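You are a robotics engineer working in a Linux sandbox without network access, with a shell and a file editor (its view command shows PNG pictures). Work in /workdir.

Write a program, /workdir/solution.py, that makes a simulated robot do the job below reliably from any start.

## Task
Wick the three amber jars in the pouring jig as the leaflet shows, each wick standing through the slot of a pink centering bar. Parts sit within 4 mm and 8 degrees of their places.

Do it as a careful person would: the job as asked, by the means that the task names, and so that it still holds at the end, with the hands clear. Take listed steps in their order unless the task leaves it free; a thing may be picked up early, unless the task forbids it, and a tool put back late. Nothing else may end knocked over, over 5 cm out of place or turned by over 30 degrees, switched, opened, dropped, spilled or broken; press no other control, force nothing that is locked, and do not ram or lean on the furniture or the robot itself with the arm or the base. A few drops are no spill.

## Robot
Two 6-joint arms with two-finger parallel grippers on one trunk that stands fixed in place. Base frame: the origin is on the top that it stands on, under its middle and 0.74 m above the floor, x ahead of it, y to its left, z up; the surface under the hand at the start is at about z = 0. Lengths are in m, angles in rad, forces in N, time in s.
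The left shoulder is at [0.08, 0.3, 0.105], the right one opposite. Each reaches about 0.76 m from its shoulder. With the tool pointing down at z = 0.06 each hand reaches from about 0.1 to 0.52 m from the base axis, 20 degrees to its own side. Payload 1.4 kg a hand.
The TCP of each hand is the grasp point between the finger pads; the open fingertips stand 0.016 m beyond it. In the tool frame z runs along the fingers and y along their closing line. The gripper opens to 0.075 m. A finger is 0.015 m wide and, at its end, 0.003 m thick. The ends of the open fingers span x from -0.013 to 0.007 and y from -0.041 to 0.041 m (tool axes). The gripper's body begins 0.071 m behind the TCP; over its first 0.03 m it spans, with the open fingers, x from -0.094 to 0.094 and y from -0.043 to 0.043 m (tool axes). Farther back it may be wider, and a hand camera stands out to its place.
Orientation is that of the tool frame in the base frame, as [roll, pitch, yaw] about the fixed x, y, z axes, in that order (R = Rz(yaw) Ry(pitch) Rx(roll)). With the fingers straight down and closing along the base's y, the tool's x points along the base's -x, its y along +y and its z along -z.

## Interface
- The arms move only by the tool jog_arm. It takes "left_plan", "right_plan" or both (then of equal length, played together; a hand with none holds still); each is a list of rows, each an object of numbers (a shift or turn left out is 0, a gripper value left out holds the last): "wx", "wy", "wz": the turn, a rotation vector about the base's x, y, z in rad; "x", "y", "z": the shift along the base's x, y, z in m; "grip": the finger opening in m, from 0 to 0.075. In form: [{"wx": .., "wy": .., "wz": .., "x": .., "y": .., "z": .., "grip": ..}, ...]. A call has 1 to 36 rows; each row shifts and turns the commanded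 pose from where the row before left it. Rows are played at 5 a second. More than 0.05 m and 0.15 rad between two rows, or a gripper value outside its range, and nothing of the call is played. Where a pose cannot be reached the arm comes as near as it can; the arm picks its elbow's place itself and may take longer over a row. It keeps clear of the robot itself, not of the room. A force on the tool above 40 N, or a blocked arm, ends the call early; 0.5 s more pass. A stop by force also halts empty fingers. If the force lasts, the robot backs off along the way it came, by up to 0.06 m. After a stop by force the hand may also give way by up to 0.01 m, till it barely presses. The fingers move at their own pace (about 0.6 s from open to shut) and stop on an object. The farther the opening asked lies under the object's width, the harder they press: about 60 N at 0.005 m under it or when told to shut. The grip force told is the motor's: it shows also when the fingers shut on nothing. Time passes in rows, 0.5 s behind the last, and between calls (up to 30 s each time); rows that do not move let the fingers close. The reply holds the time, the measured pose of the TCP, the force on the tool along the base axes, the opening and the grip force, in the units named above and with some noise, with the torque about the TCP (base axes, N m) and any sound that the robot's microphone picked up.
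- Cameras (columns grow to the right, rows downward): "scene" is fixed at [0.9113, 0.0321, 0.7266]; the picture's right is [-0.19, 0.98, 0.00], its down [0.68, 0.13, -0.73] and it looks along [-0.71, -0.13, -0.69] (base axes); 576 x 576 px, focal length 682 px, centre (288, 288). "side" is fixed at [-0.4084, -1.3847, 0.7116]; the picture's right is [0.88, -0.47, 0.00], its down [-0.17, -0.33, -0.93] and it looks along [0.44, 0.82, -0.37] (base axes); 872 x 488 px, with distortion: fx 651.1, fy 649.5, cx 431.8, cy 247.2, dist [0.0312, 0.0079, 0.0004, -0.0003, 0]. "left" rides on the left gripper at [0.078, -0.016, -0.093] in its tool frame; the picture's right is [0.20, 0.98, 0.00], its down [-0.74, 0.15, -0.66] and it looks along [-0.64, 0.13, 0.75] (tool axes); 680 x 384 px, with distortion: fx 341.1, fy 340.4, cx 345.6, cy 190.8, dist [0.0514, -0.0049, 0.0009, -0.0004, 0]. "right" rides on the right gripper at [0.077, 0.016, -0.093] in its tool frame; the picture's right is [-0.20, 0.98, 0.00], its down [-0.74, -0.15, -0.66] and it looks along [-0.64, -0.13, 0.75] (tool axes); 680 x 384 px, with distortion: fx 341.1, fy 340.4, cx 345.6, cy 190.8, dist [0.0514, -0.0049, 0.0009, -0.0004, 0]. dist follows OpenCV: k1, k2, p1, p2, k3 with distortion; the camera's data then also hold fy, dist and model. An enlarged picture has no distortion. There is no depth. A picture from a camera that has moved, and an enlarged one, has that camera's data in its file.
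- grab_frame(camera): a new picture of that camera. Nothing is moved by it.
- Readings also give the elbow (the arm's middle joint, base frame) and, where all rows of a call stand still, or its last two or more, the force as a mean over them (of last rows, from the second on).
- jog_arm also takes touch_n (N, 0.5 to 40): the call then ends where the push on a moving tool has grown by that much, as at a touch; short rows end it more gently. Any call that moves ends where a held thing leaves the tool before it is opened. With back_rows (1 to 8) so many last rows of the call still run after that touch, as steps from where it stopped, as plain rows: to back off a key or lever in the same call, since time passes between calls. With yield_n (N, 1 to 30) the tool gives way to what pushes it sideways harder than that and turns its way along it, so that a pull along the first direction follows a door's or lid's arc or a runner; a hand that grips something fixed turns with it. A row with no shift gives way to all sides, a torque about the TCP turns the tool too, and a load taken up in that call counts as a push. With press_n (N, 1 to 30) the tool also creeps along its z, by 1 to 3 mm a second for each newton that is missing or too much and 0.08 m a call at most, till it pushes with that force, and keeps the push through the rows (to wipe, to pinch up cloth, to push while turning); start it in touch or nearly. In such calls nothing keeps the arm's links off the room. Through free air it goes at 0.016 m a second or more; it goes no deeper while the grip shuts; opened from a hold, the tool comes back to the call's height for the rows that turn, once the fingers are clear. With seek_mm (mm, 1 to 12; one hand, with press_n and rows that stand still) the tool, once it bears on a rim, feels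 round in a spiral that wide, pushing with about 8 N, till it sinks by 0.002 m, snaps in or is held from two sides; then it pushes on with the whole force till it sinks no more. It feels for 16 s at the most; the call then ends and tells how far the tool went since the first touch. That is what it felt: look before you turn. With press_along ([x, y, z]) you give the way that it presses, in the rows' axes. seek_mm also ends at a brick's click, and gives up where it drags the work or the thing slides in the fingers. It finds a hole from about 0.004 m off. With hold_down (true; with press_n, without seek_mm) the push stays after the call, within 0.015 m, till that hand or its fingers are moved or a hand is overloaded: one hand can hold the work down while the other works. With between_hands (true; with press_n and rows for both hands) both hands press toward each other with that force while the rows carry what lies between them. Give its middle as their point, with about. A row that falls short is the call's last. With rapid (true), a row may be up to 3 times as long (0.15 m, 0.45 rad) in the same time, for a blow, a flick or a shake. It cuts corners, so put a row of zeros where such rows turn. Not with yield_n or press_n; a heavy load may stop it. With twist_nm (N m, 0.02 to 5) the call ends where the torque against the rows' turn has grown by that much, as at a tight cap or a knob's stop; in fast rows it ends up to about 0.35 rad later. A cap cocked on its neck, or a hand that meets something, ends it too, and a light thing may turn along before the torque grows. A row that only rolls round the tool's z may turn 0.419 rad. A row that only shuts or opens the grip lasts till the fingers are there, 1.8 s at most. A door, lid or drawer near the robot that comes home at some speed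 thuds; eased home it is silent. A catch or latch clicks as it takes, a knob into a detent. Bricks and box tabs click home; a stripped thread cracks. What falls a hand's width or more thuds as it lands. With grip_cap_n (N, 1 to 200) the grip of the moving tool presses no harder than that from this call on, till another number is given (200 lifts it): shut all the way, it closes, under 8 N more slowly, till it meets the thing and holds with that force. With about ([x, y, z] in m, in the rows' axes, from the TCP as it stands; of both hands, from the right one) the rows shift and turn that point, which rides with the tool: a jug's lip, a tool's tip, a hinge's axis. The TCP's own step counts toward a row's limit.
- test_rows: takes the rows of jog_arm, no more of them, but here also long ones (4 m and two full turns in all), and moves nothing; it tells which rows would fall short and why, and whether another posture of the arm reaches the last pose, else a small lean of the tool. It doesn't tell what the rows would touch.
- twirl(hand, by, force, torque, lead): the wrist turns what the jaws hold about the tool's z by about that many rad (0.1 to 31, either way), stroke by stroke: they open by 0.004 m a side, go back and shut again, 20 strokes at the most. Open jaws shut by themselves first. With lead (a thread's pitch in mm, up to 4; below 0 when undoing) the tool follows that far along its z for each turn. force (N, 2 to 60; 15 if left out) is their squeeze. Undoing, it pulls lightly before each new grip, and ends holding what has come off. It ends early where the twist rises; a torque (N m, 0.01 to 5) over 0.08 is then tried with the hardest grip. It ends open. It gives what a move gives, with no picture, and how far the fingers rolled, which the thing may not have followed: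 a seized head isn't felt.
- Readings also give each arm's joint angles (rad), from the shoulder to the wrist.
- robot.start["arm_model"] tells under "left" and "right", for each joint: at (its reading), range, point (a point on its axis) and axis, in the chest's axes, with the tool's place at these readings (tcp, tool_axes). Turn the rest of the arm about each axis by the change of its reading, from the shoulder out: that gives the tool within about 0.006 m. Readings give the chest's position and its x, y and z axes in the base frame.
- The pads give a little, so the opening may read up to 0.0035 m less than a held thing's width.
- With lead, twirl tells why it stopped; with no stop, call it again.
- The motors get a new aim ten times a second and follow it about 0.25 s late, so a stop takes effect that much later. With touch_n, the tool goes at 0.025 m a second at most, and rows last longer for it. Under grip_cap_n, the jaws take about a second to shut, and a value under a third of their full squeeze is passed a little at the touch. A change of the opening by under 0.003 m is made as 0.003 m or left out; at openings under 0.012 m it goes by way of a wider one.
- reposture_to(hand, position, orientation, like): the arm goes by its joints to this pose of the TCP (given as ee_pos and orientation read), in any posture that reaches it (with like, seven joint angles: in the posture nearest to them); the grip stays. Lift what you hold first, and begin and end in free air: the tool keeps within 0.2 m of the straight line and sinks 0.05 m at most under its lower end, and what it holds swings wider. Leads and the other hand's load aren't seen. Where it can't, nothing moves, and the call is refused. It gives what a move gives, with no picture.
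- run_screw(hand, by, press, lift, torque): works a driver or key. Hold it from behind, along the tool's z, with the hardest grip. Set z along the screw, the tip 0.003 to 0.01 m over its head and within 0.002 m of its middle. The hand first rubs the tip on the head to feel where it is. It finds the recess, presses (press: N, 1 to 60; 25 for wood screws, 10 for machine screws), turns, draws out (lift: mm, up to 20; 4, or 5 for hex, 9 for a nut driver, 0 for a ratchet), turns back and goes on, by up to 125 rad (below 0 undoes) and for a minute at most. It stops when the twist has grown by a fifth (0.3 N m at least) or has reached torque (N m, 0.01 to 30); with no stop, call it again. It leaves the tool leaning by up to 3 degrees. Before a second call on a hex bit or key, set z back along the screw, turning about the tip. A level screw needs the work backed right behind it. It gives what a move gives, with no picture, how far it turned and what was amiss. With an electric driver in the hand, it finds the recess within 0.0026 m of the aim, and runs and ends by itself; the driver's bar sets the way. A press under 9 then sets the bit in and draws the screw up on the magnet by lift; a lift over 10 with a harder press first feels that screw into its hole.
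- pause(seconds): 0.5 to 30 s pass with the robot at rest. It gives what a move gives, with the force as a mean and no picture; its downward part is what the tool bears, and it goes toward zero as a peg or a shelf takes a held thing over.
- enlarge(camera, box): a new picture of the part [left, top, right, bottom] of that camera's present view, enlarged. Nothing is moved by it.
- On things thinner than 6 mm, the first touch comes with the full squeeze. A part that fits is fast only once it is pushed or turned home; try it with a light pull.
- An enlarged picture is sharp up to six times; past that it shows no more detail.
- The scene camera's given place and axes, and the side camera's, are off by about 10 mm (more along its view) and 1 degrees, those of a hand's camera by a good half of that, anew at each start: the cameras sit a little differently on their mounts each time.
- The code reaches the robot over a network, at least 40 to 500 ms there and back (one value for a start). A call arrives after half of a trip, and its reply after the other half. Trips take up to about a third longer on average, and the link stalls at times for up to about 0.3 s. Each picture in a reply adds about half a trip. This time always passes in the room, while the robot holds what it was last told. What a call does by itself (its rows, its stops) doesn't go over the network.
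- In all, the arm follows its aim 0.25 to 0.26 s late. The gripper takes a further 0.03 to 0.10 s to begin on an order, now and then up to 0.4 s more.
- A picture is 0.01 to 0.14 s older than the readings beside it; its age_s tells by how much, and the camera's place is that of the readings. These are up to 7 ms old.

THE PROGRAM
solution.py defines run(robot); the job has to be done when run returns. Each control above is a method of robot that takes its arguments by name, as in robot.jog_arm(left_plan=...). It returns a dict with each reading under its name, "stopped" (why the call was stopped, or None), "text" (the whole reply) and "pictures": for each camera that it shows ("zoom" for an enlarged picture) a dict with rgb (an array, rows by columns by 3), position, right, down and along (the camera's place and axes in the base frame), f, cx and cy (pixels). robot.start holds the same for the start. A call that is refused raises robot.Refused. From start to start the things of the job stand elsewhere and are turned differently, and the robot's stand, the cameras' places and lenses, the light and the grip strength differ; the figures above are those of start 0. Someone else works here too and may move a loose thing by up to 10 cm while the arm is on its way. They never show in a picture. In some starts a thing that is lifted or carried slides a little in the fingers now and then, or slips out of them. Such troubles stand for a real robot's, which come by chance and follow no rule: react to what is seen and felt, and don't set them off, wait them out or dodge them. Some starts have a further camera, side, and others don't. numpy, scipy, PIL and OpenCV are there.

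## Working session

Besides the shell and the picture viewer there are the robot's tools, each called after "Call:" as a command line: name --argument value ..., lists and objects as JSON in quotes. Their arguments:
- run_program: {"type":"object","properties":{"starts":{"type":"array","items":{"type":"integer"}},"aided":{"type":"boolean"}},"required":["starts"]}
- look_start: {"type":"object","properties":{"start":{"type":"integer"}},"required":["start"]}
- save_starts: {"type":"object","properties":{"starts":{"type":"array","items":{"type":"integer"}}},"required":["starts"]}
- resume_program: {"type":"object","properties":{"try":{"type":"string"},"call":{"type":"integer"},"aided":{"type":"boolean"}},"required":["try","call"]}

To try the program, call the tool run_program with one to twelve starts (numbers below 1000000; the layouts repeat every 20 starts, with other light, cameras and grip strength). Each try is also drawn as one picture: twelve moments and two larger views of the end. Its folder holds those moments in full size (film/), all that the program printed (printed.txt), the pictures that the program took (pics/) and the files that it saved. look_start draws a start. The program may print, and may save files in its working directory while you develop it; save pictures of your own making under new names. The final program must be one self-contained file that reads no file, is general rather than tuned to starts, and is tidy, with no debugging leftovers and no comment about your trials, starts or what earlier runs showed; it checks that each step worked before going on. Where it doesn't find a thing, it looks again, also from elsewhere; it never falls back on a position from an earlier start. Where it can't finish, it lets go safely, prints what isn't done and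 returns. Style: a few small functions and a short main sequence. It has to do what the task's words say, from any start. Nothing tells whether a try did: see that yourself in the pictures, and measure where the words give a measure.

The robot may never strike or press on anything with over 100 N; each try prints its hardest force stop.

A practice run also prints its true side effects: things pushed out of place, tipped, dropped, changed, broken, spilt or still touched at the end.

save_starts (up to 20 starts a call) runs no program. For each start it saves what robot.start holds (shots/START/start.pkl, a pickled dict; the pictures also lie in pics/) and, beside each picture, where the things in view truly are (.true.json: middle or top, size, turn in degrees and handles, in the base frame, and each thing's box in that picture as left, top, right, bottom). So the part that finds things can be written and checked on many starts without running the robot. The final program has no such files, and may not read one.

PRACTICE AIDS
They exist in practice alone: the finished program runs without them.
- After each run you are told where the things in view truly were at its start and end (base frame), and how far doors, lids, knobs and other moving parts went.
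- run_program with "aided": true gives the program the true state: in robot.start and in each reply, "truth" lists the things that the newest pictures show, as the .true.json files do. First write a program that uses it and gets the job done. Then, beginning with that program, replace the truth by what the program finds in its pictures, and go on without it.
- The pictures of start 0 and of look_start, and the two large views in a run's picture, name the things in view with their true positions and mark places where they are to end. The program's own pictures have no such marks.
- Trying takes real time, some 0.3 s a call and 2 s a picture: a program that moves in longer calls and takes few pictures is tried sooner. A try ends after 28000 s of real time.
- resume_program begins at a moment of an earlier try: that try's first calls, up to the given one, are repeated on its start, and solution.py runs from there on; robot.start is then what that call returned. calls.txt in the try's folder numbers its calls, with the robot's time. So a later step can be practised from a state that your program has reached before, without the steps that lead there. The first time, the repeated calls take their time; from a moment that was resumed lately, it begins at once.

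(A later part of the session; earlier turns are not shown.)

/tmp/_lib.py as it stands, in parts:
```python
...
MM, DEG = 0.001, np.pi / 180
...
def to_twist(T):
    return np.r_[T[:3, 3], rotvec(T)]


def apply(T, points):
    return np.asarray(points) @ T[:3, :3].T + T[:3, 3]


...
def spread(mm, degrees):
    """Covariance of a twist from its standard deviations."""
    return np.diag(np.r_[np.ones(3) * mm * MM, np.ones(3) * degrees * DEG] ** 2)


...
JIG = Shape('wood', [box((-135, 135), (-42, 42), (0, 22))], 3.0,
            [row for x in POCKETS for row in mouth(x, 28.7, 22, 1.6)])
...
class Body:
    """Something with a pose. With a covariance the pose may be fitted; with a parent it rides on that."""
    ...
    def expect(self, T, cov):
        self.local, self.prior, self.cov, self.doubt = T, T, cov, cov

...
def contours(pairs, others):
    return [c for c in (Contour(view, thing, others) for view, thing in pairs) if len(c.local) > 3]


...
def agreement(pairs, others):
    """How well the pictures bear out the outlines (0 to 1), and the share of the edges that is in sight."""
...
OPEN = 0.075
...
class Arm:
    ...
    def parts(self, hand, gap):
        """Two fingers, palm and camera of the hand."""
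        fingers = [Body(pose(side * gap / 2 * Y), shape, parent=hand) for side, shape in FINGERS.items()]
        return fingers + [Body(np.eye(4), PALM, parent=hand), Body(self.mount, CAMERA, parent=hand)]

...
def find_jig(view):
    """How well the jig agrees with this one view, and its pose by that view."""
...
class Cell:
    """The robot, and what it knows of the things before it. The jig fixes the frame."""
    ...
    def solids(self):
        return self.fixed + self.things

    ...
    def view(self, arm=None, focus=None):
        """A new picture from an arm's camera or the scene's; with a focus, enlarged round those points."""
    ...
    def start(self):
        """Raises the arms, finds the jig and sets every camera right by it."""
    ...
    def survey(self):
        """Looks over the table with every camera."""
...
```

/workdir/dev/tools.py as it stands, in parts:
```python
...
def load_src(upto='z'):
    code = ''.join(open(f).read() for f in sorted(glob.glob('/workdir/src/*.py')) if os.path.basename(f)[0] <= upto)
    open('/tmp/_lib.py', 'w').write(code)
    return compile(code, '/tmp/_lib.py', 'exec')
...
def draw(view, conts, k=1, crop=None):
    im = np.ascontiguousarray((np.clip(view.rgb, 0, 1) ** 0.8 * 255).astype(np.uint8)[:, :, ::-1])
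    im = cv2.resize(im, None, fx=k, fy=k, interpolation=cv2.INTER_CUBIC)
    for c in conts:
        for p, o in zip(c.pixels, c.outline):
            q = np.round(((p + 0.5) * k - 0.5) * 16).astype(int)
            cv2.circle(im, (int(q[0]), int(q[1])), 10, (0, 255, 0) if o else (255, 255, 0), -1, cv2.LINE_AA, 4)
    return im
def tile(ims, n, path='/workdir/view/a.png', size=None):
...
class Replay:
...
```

View /workdir/view/a.png

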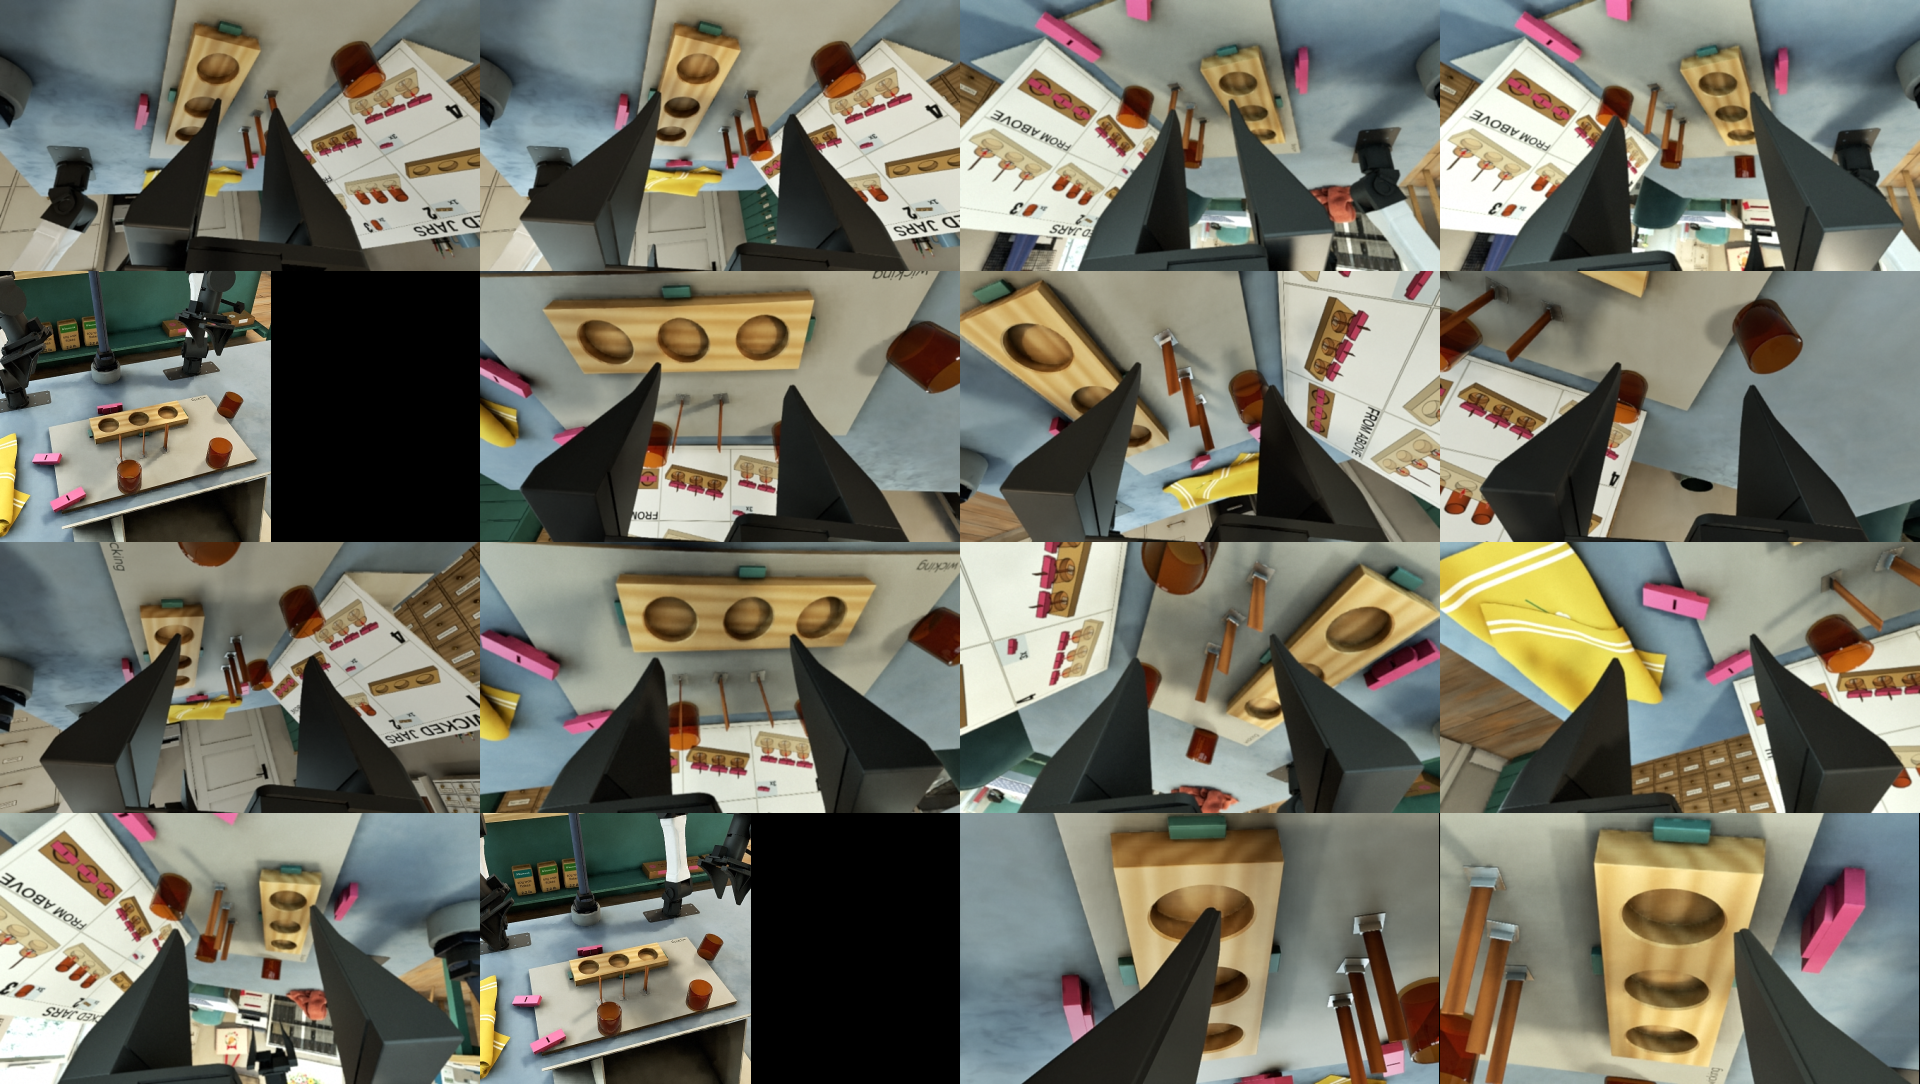

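Call:
run_program --starts '[20,7,8,29,14,35,19,23]' --aided true

```text
start 20: the program ran to its end; ended at 83 s after 30 calls; force stops 0; side effects: none; picture: runs/008_start20/film.png
truly, at the start (base frame, m): amber jar middle [0.291, 0.152, 0.042], turned -158.0 degrees; wooden wick middle [0.395, -0.035, 0.058], turned -82.0 degrees; centering bar middle [0.224, -0.346, 0.012], turned -9.0 degrees; amber jar middle [0.385, 0.13, 0.042], turned -90.0 degrees; wooden wick middle [0.395, -0.095, 0.058], turned -100.0 degrees; centering bar middle [0.331, -0.295, 0.02], turned -88.0 degrees; amber jar middle [0.405, 0.04, 0.042], turned -90.0 degrees; wooden wick middle [0.395, -0.155, 0.058], turned -87.0 degrees; centering bar middle [0.462, -0.291, 0.02], turned -27.0 degrees; yellow tea towel middle [0.363, -0.492, 0.008], its own corners [[0.211, -0.447, 0.001], [0.213, -0.578, 0.001], [0.258, -0.537, 0.006], [0.424, -0.384, 0.001]], 35% lying open; wicking board middle [0.355, -0.07, 0.01], turned -90.0 degrees; pouring jig middle [0.28, -0.07, 0.023], turned -90.0 degrees; leaflet middle [0.636, -0.065, 0.133], turned -91.0 degrees
truly, at the end (base frame, m): amber jar middle [0.291, 0.152, 0.042], turned -158.0 degrees; wooden wick middle [0.395, -0.035, 0.058], turned -82.0 degrees; centering bar middle [0.224, -0.346, 0.012], turned -9.0 degrees; amber jar middle [0.385, 0.13, 0.042], turned -90.0 degrees; wooden wick middle [0.395, -0.095, 0.058], turned -100.0 degrees; centering bar middle [0.331, -0.295, 0.02], turned -88.0 degrees; amber jar middle [0.405, 0.04, 0.042], turned -90.0 degrees; wooden wick middle [0.395, -0.155, 0.058], turned -87.0 degrees; centering bar middle [0.462, -0.291, 0.02], turned -27.0 degrees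; yellow tea towel middle [0.363, -0.492, 0.008], its own corners [[0.211, -0.447, 0.001], [0.213, -0.578, 0.001], [0.258, -0.537, 0.006], [0.424, -0.384, 0.001]], 35% lying open; pouring jig middle [0.28, -0.07, 0.023], turned -90.0 degrees; wicking board middle [0.355, -0.07, 0.01], turned -90.0 degrees
[]
cpu 6 s, calls 30, pictures 16

start 7: the program ran to its end; ended at 79 s after 30 calls; force stops 0; side effects: none; picture: runs/008_start7/film.png
truly, at the start (base frame, m): amber jar middle [0.309, 0.304, 0.036], turned 78.0 degrees; wooden wick middle [0.395, 0.065, 0.058], turned -82.0 degrees; centering bar middle [0.338, -0.234, 0.016], turned 60.0 degrees; amber jar middle [0.474, -0.056, 0.042], turned -143.0 degrees; wooden wick middle [0.395, 0.005, 0.058], turned -100.0 degrees; centering bar middle [0.191, -0.033, 0.012], turned -94.0 degrees; amber jar middle [0.472, 0.176, 0.042], turned -180.0 degrees; wooden wick middle [0.395, -0.055, 0.058], turned -87.0 degrees; centering bar middle [0.476, -0.2, 0.02], turned 105.0 degrees; yellow tea towel middle [0.363, -0.392, 0.008], its own corners [[0.211, -0.347, 0.001], [0.213, -0.478, 0.001], [0.258, -0.437, 0.006], [0.424, -0.284, 0.001]], 35% lying open; wicking board middle [0.355, 0.03, 0.01], turned -90.0 degrees; pouring jig middle [0.28, 0.03, 0.023], turned -90.0 degrees; leaflet middle [0.632, 0.006, 0.133], turned -91.0 degrees
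truly, at the end (base frame, m): amber jar middle [0.309, 0.304, 0.036], turned 78.0 degrees; wooden wick middle [0.395, 0.065, 0.058], turned -82.0 degrees; centering bar middle [0.338, -0.234, 0.016], turned 60.0 degrees; amber jar middle [0.474, -0.056, 0.042], turned -143.0 degrees; wooden wick middle [0.395, 0.005, 0.058], turned -100.0 degrees; centering bar middle [0.191, -0.033, 0.012], turned -94.0 degrees; amber jar middle [0.472, 0.176, 0.042], turned -180.0 degrees; wooden wick middle [0.395, -0.055, 0.058], turned -87.0 degrees; centering bar middle [0.476, -0.2, 0.02], turned 105.0 degrees; yellow tea towel middle [0.363, -0.392, 0.008], its own corners [[0.211, -0.347, 0.001], [0.213, -0.478, 0.001], [0.258, -0.437, 0.006], [0.424, -0.284, 0.001]], 35% lying open; pouring jig middle [0.28, 0.03, 0.023], turned -90.0 degrees; wicking board middle [0.355, 0.03, 0.01], turned -90.0 degrees; leaflet middle [0.632, 0.006, 0.133], turned -91.0 degrees
[]
cpu 7 s, calls 30, pictures 16

start 8: the program ran to its end; ended at 78 s after 30 calls; force stops 0; side effects: none; picture: runs/008_start8/film.png
truly, at the start (base frame, m): amber jar middle [0.295, 0.144, 0.039], turned 82.0 degrees; wooden wick middle [0.345, -0.085, 0.058], turned -82.0 degrees; centering bar middle [0.29, -0.367, 0.02], turned -50.0 degrees; amber jar middle [0.384, 0.023, 0.042], turned -34.0 degrees; wooden wick middle [0.345, -0.145, 0.058], turned -100.0 degrees; centering bar middle [0.137, -0.312, 0.012], turned 85.0 degrees; amber jar middle [0.417, -0.215, 0.042], turned -26.0 degrees; wooden wick middle [0.345, -0.205, 0.058], turned -87.0 degrees; centering bar middle [0.373, -0.359, 0.02], turned 52.0 degrees; wicking board middle [0.305, -0.12, 0.01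], turned -90.0 degrees; pouring jig middle [0.23, -0.12, 0.023], turned -90.0 degrees; leaflet middle [0.584, -0.081, 0.133], turned -90.0 degrees; yellow tea towel middle [0.313, -0.542, 0.008], its own corners [[0.161, -0.497, 0.001], [0.163, -0.628, 0.001], [0.208, -0.587, 0.006], [0.374, -0.434, 0.001]], 35% lying open; orange t-shirt middle [0.081, 0.578, 0.032], its own corners (two of the hem, then the upper outer ends) [[0.085, 0.499, 0.001], [0.077, 0.571, 0.001], [0.179, 0.627, 0.001], [0.004, 0.523, 0.001]], the middle of its top edge [0.103, 0.662, 0.005], 20% lying open
truly, at the end (base frame, m): amber jar middle [0.295, 0.144, 0.039], turned 82.0 degrees; wooden wick middle [0.345, -0.085, 0.058], turned -82.0 degrees; centering bar middle [0.29, -0.367, 0.02], turned -50.0 degrees; amber jar middle [0.384, 0.023, 0.042], turned -34.0 degrees; wooden wick middle [0.345, -0.145, 0.058], turned -100.0 degrees; centering bar middle [0.137, -0.312, 0.012], turned 85.0 degrees; amber jar middle [0.417, -0.215, 0.042], turned -26.0 degrees; wooden wick middle [0.345, -0.205, 0.058], turned -87.0 degrees; centering bar middle [0.373, -0.359, 0.02], turned 52.0 degrees; yellow tea towel middle [0.313, -0.542, 0.008], its own corners [[0.161, -0.497, 0.001], [0.163, -0.628, 0.001], [0.208, -0.587, 0.006], [0.374, -0.434, 0.001]], 35% lying open; pouring jig middle [0.23, -0.12, 0.023], turned -90.0 degrees; wicking board middle [0.305, -0.12, 0.01], turned -90.0 degrees; leaflet middle [0.584, -0.081, 0.133], turned -90.0 degrees
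[]
cpu 6 s, calls 30, pictures 16

start 29: the program ran to its end; ended at 89 s after 30 calls; force stops 0; side effects: none; picture: runs/008_start29/film.png
truly, at the start (base frame, m): amber jar middle [0.266, 0.229, 0.042], turned -90.0 degrees; wooden wick middle [0.345, 0.015, 0.058], turned -82.0 degrees; centering bar middle [0.23, -0.22, 0.02], turned -87.0 degrees; amber jar middle [0.327, 0.112, 0.042], turned -120.0 degrees; wooden wick middle [0.345, -0.045, 0.058], turned -100.0 degrees; centering bar middle [0.169, -0.225, 0.02], turned 105.0 degrees; amber jar middle [0.327, -0.18, 0.042], turned 103.0 degrees; wooden wick middle [0.345, -0.105, 0.058], turned -87.0 degrees; centering bar middle [0.386, -0.056, 0.02], turned -95.0 degrees; yellow tea towel middle [0.313, -0.442, 0.008], its own corners [[0.161, -0.397, 0.001], [0.163, -0.528, 0.001], [0.208, -0.487, 0.006], [0.374, -0.334, 0.001]], 35% lying open; wicking board middle [0.305, -0.02, 0.01], turned -90.0 degrees; leaflet middle [0.581, -0.026, 0.133], turned -89.0 degrees; pouring jig middle [0.23, -0.02, 0.023], turned -90.0 degrees
truly, at the end (base frame, m): amber jar middle [0.266, 0.229, 0.042], turned -90.0 degrees; wooden wick middle [0.345, 0.015, 0.058], turned -82.0 degrees; centering bar middle [0.23, -0.22, 0.02], turned -87.0 degrees; amber jar middle [0.327, 0.112, 0.042], turned -120.0 degrees; wooden wick middle [0.345, -0.045, 0.058], turned -100.0 degrees; centering bar middle [0.169, -0.225, 0.02], turned 105.0 degrees; amber jar middle [0.327, -0.18, 0.042], turned 103.0 degrees; wooden wick middle [0.345, -0.105, 0.058], turned -87.0 degrees; centering bar middle [0.386, -0.056, 0.02], turned -95.0 degrees; yellow tea towel middle [0.313, -0.442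, 0.008], its own corners [[0.161, -0.397, 0.001], [0.163, -0.528, 0.001], [0.208, -0.487, 0.006], [0.374, -0.334, 0.001]], 35% lying open; pouring jig middle [0.23, -0.02, 0.023], turned -90.0 degrees; wicking board middle [0.305, -0.02, 0.01], turned -90.0 degrees; leaflet middle [0.581, -0.026, 0.133], turned -89.0 degrees
[]
cpu 6 s, calls 30, pictures 16

start 14: the program ran to its end; ended at 79 s after 30 calls; force stops 0; side effects: none; picture: runs/008_start14/film.png
truly, at the start (base frame, m): amber jar middle [0.293, 0.206, 0.036], turned 11.0 degrees; wooden wick middle [0.395, -0.035, 0.058], turned -82.0 degrees; centering bar middle [0.334, -0.283, 0.02], turned -174.0 degrees; amber jar middle [0.378, 0.216, 0.03], turned 42.0 degrees; wooden wick middle [0.395, -0.095, 0.058], turned -100.0 degrees; centering bar middle [0.218, -0.334, 0.015], turned 52.0 degrees; amber jar middle [0.41, 0.096, 0.042], turned 28.0 degrees; wooden wick middle [0.395, -0.155, 0.058], turned -87.0 degrees; centering bar middle [0.454, -0.047, 0.02], turned 105.0 degrees; yellow tea towel middle [0.363, -0.492, 0.008], its own corners [[0.211, -0.447, 0.001], [0.213, -0.578, 0.001], [0.258, -0.537, 0.006], [0.424, -0.384, 0.001]], 35% lying open; wicking board middle [0.355, -0.07, 0.01], turned -90.0 degrees; pouring jig middle [0.28, -0.07, 0.023], turned -90.0 degrees; leaflet middle [0.624, -0.052, 0.133], turned -90.0 degrees; orange t-shirt middle [0.131, 0.628, 0.032], its own corners (two of the hem, then the upper outer ends) [[0.135, 0.549, 0.001], [0.127, 0.621, 0.001], [0.229, 0.677, 0.001], [0.054, 0.573, 0.001]], the middle of its top edge [0.153, 0.712, 0.005], 20% lying open
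truly, at the end (base frame, m): amber jar middle [0.293, 0.206, 0.036], turned 11.0 degrees; wooden wick middle [0.395, -0.035, 0.058], turned -82.0 degrees; centering bar middle [0.334, -0.283, 0.02], turned -174.0 degrees; amber jar middle [0.378, 0.216, 0.03], turned 42.0 degrees; wooden wick middle [0.395, -0.095, 0.058], turned -100.0 degrees; centering bar middle [0.218, -0.334, 0.015], turned 52.0 degrees; amber jar middle [0.41, 0.096, 0.042], turned 28.0 degrees; wooden wick middle [0.395, -0.155, 0.058], turned -87.0 degrees; centering bar middle [0.454, -0.047, 0.02], turned 105.0 degrees; yellow tea towel middle [0.363, -0.492, 0.008], its own corners [[0.211, -0.447, 0.001], [0.213, -0.578, 0.001], [0.258, -0.537, 0.006], [0.424, -0.384, 0.001]], 35% lying open; pouring jig middle [0.28, -0.07, 0.023], turned -90.0 degrees; wicking board middle [0.355, -0.07, 0.01], turned -90.0 degrees; leaflet middle [0.624, -0.052, 0.133], turned -90.0 degrees
[]
cpu 6 s, calls 30, pictures 16

start 35: the program ran to its end; ended at 80 s after 30 calls; force stops 0; side effects: none; picture: runs/008_start35/film.png
truly, at the start (base frame, m): amber jar middle [0.319, 0.211, 0.035], turned 107.0 degrees; wooden wick middle [0.395, -0.035, 0.058], turned -82.0 degrees; centering bar middle [0.182, -0.187, 0.008], turned 124.0 degrees; amber jar middle [0.385, 0.13, 0.042], turned -90.0 degrees; wooden wick middle [0.395, -0.095, 0.058], turned -100.0 degrees; centering bar middle [0.224, -0.283, 0.02], turned -39.0 degrees; amber jar middle [0.405, -0.222, 0.042], turned -90.0 degrees; wooden wick middle [0.395, -0.155, 0.058], turned -87.0 degrees; centering bar middle [0.464, -0.122, 0.02], turned -121.0 degrees; yellow tea towel middle [0.363,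 -0.492, 0.008], its own corners [[0.211, -0.447, 0.001], [0.213, -0.578, 0.001], [0.258, -0.537, 0.006], [0.424, -0.384, 0.001]], 35% lying open; wicking board middle [0.355, -0.07, 0.01], turned -90.0 degrees; pouring jig middle [0.28, -0.07, 0.023], turned -90.0 degrees; leaflet middle [0.618, -0.084, 0.133], turned -92.0 degrees; orange t-shirt middle [0.131, 0.628, 0.032], its own corners (two of the hem, then the upper outer ends) [[0.135, 0.549, 0.001], [0.127, 0.621, 0.001], [0.229, 0.677, 0.001], [0.054, 0.573, 0.001]], the middle of its top edge [0.153, 0.712, 0.005], 20% lying open
truly, at the end (base frame, m): amber jar middle [0.319, 0.211, 0.035], turned 107.0 degrees; wooden wick middle [0.395, -0.035, 0.058], turned -82.0 degrees; centering bar middle [0.182, -0.187, 0.008], turned 124.0 degrees; amber jar middle [0.385, 0.13, 0.042], turned -90.0 degrees; wooden wick middle [0.395, -0.095, 0.058], turned -100.0 degrees; centering bar middle [0.224, -0.283, 0.02], turned -39.0 degrees; amber jar middle [0.405, -0.222, 0.042], turned -90.0 degrees; wooden wick middle [0.395, -0.155, 0.058], turned -87.0 degrees; centering bar middle [0.464, -0.122, 0.02], turned -121.0 degrees; yellow tea towel middle [0.363, -0.492, 0.008], its own corners [[0.211, -0.447, 0.001], [0.213, -0.578, 0.001], [0.258, -0.537, 0.006], [0.424, -0.384, 0.001]], 35% lying open; pouring jig middle [0.28, -0.07, 0.023], turned -90.0 degrees; wicking board middle [0.355, -0.07, 0.01], turned -90.0 degrees; leaflet middle [0.618, -0.084, 0.133], turned -92.0 degrees
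[]
cpu 6 s, calls 30, pictures 16

start 19: the program ran to its end; ended at 79 s after 30 calls; force stops 0; side effects: none; picture: runs/008_start19/film.png
truly, at the start (base frame, m): amber jar middle [0.254, 0.346, 0.038], turned 85.0 degrees; wooden wick middle [0.345, 0.115, 0.058], turned -82.0 degrees; centering bar middle [0.167, -0.191, 0.008], turned -11.0 degrees; amber jar middle [0.371, 0.207, 0.042], turned 165.0 degrees; wooden wick middle [0.345, 0.055, 0.058], turned -100.0 degrees; centering bar middle [0.281, -0.15, 0.02], turned -77.0 degrees; amber jar middle [0.37, -0.132, 0.042], turned -170.0 degrees; wooden wick middle [0.345, -0.005, 0.058], turned -87.0 degrees; centering bar middle [0.424, 0.028, 0.02], turned 168.0 degrees; yellow tea towel middle [0.313, -0.342, 0.008], its own corners [[0.161, -0.297, 0.001], [0.163, -0.428, 0.001], [0.208, -0.387, 0.006], [0.374, -0.234, 0.001]], 35% lying open; wicking board middle [0.305, 0.08, 0.01], turned -90.0 degrees; leaflet middle [0.582, 0.077, 0.133], turned -91.0 degrees; pouring jig middle [0.23, 0.08, 0.023], turned -90.0 degrees
truly, at the end (base frame, m): amber jar middle [0.254, 0.346, 0.038], turned 85.0 degrees; wooden wick middle [0.345, 0.115, 0.058], turned -82.0 degrees; centering bar middle [0.167, -0.191, 0.008], turned -11.0 degrees; amber jar middle [0.371, 0.207, 0.042], turned 165.0 degrees; wooden wick middle [0.345, 0.055, 0.058], turned -100.0 degrees; centering bar middle [0.281, -0.15, 0.02], turned -77.0 degrees; amber jar middle [0.37, -0.132, 0.042], turned -170.0 degrees; wooden wick middle [0.345, -0.005, 0.058], turned -87.0 degrees; centering bar middle [0.424, 0.028, 0.02], turned 168.0 degrees; yellow tea towel middle [0.313, -0.342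, 0.008], its own corners [[0.161, -0.297, 0.001], [0.163, -0.428, 0.001], [0.208, -0.387, 0.006], [0.374, -0.234, 0.001]], 35% lying open; wicking board middle [0.305, 0.08, 0.01], turned -90.0 degrees; pouring jig middle [0.23, 0.08, 0.023], turned -90.0 degrees; leaflet middle [0.582, 0.077, 0.133], turned -91.0 degrees
[]
cpu 6 s, calls 30, pictures 16

start 23: the program ran to its end; ended at 91 s after 30 calls; force stops 0; side effects: none; picture: runs/008_start23/film.png
truly, at the start (base frame, m): amber jar middle [0.135, 0.008, 0.03], turned 134.0 degrees; wooden wick middle [0.345, 0.015, 0.058], turned -82.0 degrees; centering bar middle [0.266, -0.24, 0.02], turned -179.0 degrees; amber jar middle [0.332, 0.092, 0.042], turned 72.0 degrees; wooden wick middle [0.345, -0.045, 0.058], turned -100.0 degrees; centering bar middle [0.147, -0.169, 0.008], turned 83.0 degrees; amber jar middle [0.428, -0.056, 0.042], turned -100.0 degrees; wooden wick middle [0.345, -0.105, 0.058], turned -87.0 degrees; centering bar middle [0.409, -0.23, 0.02], turned -99.0 degrees; yellow tea towel middle [0.313, -0.442, 0.008], its own corners [[0.161, -0.397, 0.001], [0.163, -0.528, 0.001], [0.208, -0.487, 0.006], [0.374, -0.334, 0.001]], 35% lying open; wicking board middle [0.305, -0.02, 0.01], turned -90.0 degrees; leaflet middle [0.58, -0.034, 0.133], turned -91.0 degrees; pouring jig middle [0.23, -0.02, 0.023], turned -90.0 degrees
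truly, at the end (base frame, m): amber jar middle [0.135, 0.008, 0.03], turned 134.0 degrees; wooden wick middle [0.345, 0.015, 0.058], turned -82.0 degrees; centering bar middle [0.266, -0.24, 0.02], turned -179.0 degrees; amber jar middle [0.332, 0.092, 0.042], turned 72.0 degrees; wooden wick middle [0.345, -0.045, 0.058], turned -100.0 degrees; centering bar middle [0.147, -0.169, 0.008], turned 83.0 degrees; amber jar middle [0.428, -0.056, 0.042], turned -100.0 degrees; wooden wick middle [0.345, -0.105, 0.058], turned -87.0 degrees; centering bar middle [0.409, -0.23, 0.02], turned -99.0 degrees; yellow tea towel middle [0.313, -0.442, 0.008], its own corners [[0.161, -0.397, 0.001], [0.163, -0.528, 0.001], [0.208, -0.487, 0.006], [0.374, -0.334, 0.001]], 35% lying open; pouring jig middle [0.23, -0.02, 0.023], turned -90.0 degrees; wicking board middle [0.305, -0.02, 0.01], turned -90.0 degrees; leaflet middle [0.58, -0.034, 0.133], turned -91.0 degrees
[]
cpu 6 s, calls 30, pictures 16
```

```bash
cd /workdir/dev; cat > t10.py <<'EOF'
from tools import *
exec(load_src('h'))
U=np.array([MM]*3+[DEG]*3)
_fix=Cell.fix
def fix(s,v):
    r=_fix(s,v); b=v.parent; d=to_twist(inv(b.prior)@b.local)/U; a=agreement([(v,s.jig)],s.solids())
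    OUT.append('%s%.1f/%.1f(%.2f,%.1f)'%('' if r else 'NO',norm(d[:3]),norm(d[3:]),*a)); return r
Cell.fix=fix
for n in sys.argv[1:]:
    OUT=[]
    R=Replay('008_start'+n); c=Cell(R); m0=[a.mount for a in c.arms]; c.start(); views=c.survey()
    print(n,' '.join(OUT)); print('    mount',[(to_twist(inv(m)@a.mount)/U).round(1) for m,a in zip(m0,c.arms)])
    z=[c.view(a,apply(c.jig.T,JIG.cloud)) for a in c.arms]
    OUT=[]; 
    for v in z: v.parent.expect(v.parent.T,spread(2,0.3)); c.fix(v)
    print('    zoom',OUT)
EOF
export OMP_NUM_THREADS=1; python3 t10.py 20 7 8 29 14 35 19 23
```

```text
20 12.1/4.5(0.44,0.9) 5.4/1.7(0.61,0.9) 13.7/0.8(0.66,1.0) 11.7/5.4(0.56,1.0) 3.7/0.4(0.54,0.8) NO0.0/0.0(0.00,0.0) NO0.0/0.0(0.09,1.0) 3.5/0.8(0.58,1.0) 1.3/0.3(0.59,0.7) 0.5/0.3(0.72,1.0) 1.6/0.1(0.51,0.7)
    mount [array([-2. ,  3. , -5.4, -0.4,  0.3, -0.2]), array([ 0.5, -9.8, -3.2,  0.2, -0.1, -0.1])]
    zoom ['5.5/0.8(0.55,1.0)', '0.6/0.1(0.72,0.7)']
7 7.2/3.6(0.50,0.8) 3.3/1.5(0.50,0.7) 20.7/0.9(0.68,1.0) 7.9/4.1(0.54,1.0) 5.4/0.4(0.56,0.7) 0.9/0.3(0.48,1.0) 1.8/0.4(0.42,0.7) 2.3/0.4(0.52,1.0) 4.0/0.2(0.48,0.8) NO0.0/0.0(0.00,0.0) 0.7/0.1(0.48,0.9)
    mount [array([-1. ,  1.9, -8.8, -0.5,  0. ,  0.2]), array([ 0.2,  1.2, -5.2,  0. , -0.1, -0.1])]
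    zoom ['1.0/0.1(0.64,0.7)', '0.7/0.1(0.70,0.9)']
8 NO0.0/0.0(0.06,0.4) 15.1/2.3(0.66,0.9) 4.9/0.3(0.59,1.0) 15.2/2.3(0.60,1.0) 4.9/0.4(0.53,0.7) NO0.0/0.0(0.00,0.0) 9.3/0.8(0.34,0.8) 2.4/0.3(0.56,1.0) 3.8/0.1(0.58,0.7) 0.8/0.2(0.54,1.0) 1.9/0.4(0.58,1.0)
    mount [array([-5.5,  1.1, 11.9, -0.2,  0.6, -0.3]), array([-8.5, -3.7, -1. ,  0.3,  0.2,  0.1])]
    zoom ['0.3/0.1(0.44,0.8)', '0.6/0.0(0.74,1.0)']
29 NO0.0/0.0(0.03,0.7) 15.9/3.0(0.56,0.8) 15.0/0.2(0.62,1.0) 28.9/6.5(0.58,1.0) 5.0/0.7(0.50,0.8) NO0.0/0.0(0.00,0.0) NO0.0/0.0(0.07,0.7) 7.4/1.1(0.58,1.0) 2.8/0.6(0.53,0.8) NO0.0/0.0(0.00,0.0) 1.3/0.4(0.57,0.7)
    mount [array([ 3.2, -0.7, -9.8,  0. ,  0.1,  0.7]), array([-2.8, -2.1, -6.6, -0.2, -1.1, -0.3])]
    zoom ['3.4/1.0(0.36,0.7)', '0.7/0.1(0.78,0.7)']
14 NO0.0/0.0(0.04,0.7) 33.4/0.3(0.55,1.0) 15.1/0.5(0.54,1.0) 31.9/2.9(0.55,1.0) 6.4/0.2(0.53,0.8) NO0.0/0.0(0.00,0.0) 5.8/0.5(0.30,0.9) 3.4/0.6(0.51,0.9) 2.1/0.6(0.47,0.8) NO0.0/0.0(0.00,0.0) 0.9/0.4(0.54,0.6)
    mount [array([-0.9,  0.4, -0. ,  0.2, -0.1, -0.1]), array([-3.7,  3.1, -3.6, -0.4,  0.2, -0.5])]
    zoom ['0.7/0.2(0.38,0.9)', '0.7/0.1(0.72,0.6)']
35 NO0.0/0.0(0.04,0.7) 12.2/1.7(0.59,1.0) 18.3/1.4(0.66,1.0) 8.1/4.2(0.58,0.9) 5.8/0.4(0.49,0.7) NO0.0/0.0(0.00,0.0) NO0.0/0.0(0.07,1.0) 2.7/0.6(0.56,1.0) 1.3/0.4(0.54,0.7) 0.4/0.3(0.42,1.0) 1.1/0.2(0.47,0.4)
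    mount [array([-2.5,  0.8, 17.6,  0.1, -0.2,  0.2]), array([-3.6,  4.8, -1.5, -0.3, -0.4,  0.9])]
    zoom ['5.5/0.6(0.35,1.0)', '1.1/0.1(0.69,0.4)']
19 NO0.0/0.0(0.03,0.8) 15.5/2.5(0.49,0.7) 8.0/0.4(0.69,1.0) 11.8/4.0(0.47,0.9) 5.8/0.6(0.47,0.8) NO0.0/0.0(0.00,0.0) 3.5/1.1(0.31,0.8) 7.7/1.4(0.47,1.0) 2.3/0.6(0.41,0.8) NO0.0/0.0(0.00,0.0) 0.5/0.2(0.39,0.8)
    mount [array([-2.9,  1.4,  1.9,  0.4, -0.5, -0.1]), array([ 4.2, -7.9, -5.9,  0.3,  0.4,  0.4])]
    zoom ['0.7/0.1(0.46,0.8)', '1.0/0.2(0.64,0.8)']
23 325.9/12.3(0.45,0.7) 11.7/1.4(0.51,0.7) 10.9/0.6(0.60,0.6) 14.6/3.5(0.48,1.0) 2.7/0.5(0.44,0.8) NO0.0/0.0(0.00,0.0) NO0.0/0.0(0.08,0.7) 3.8/1.0(0.51,0.9) 2.2/0.4(0.41,0.8) NO0.0/0.0(0.00,0.0) 1.1/0.4(0.42,0.6)
    mount [array([-0.7, -5.2, -3.3, -0.1, -0.1,  0.3]), array([-3.3,  6.1,  8.6,  0.2,  0. , -0.2])]
    zoom ['5.0/0.5(0.42,0.7)', '1.2/0.2(0.57,0.6)']
```

```bash
cd /workdir/dev; cat > t11.py <<'EOF'
from tools import *
exec(load_src('h'))
IM=[]
_fix=Cell.fix
def fix(s,v):
    if len(IM)%1==0 and v.parent is not s.scene and not hasattr(s,'done'):
        s.done=1
        sc,T=find_jig(v); print(sc, to_twist(inv(s.jig.T)@T) if T is not None else None)
        IM.append(draw(v,contours([(v,s.jig)]+([(v,Body(T,JIG))] if T is not None else [])+[(v,f) for f in s.arms[0].parts(v.parent,OPEN)[:2]],[])))
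    return _fix(s,v)
Cell.fix=fix
for n in sys.argv[1:]:
    R=Replay('008_start'+n); c=Cell(R); c.start()
tile(IM,2)
EOF
export OMP_NUM_THREADS=1; python3 t11.py 8 29 14 35 19 23
```

```text
0.36027535810943545 [ 0.09  0.33  0.01 -0.31 -0.02  0.01]
0.20107753085543265 [ 0.01  0.    0.01  0.01 -0.   -0.04]
0.3247964905685744 [ 0.44  0.11  0.02 -0.19 -0.06  1.34]
0.32474457145368674 [ 0.41  0.07  0.02 -0.11 -0.09  1.2 ]
0.21742691582573428 [0.44 0.14 0.01 0.04 0.1  0.17]
0.3940227860241047 [0.33 0.09 0.01 0.1  0.18 0.19]
```

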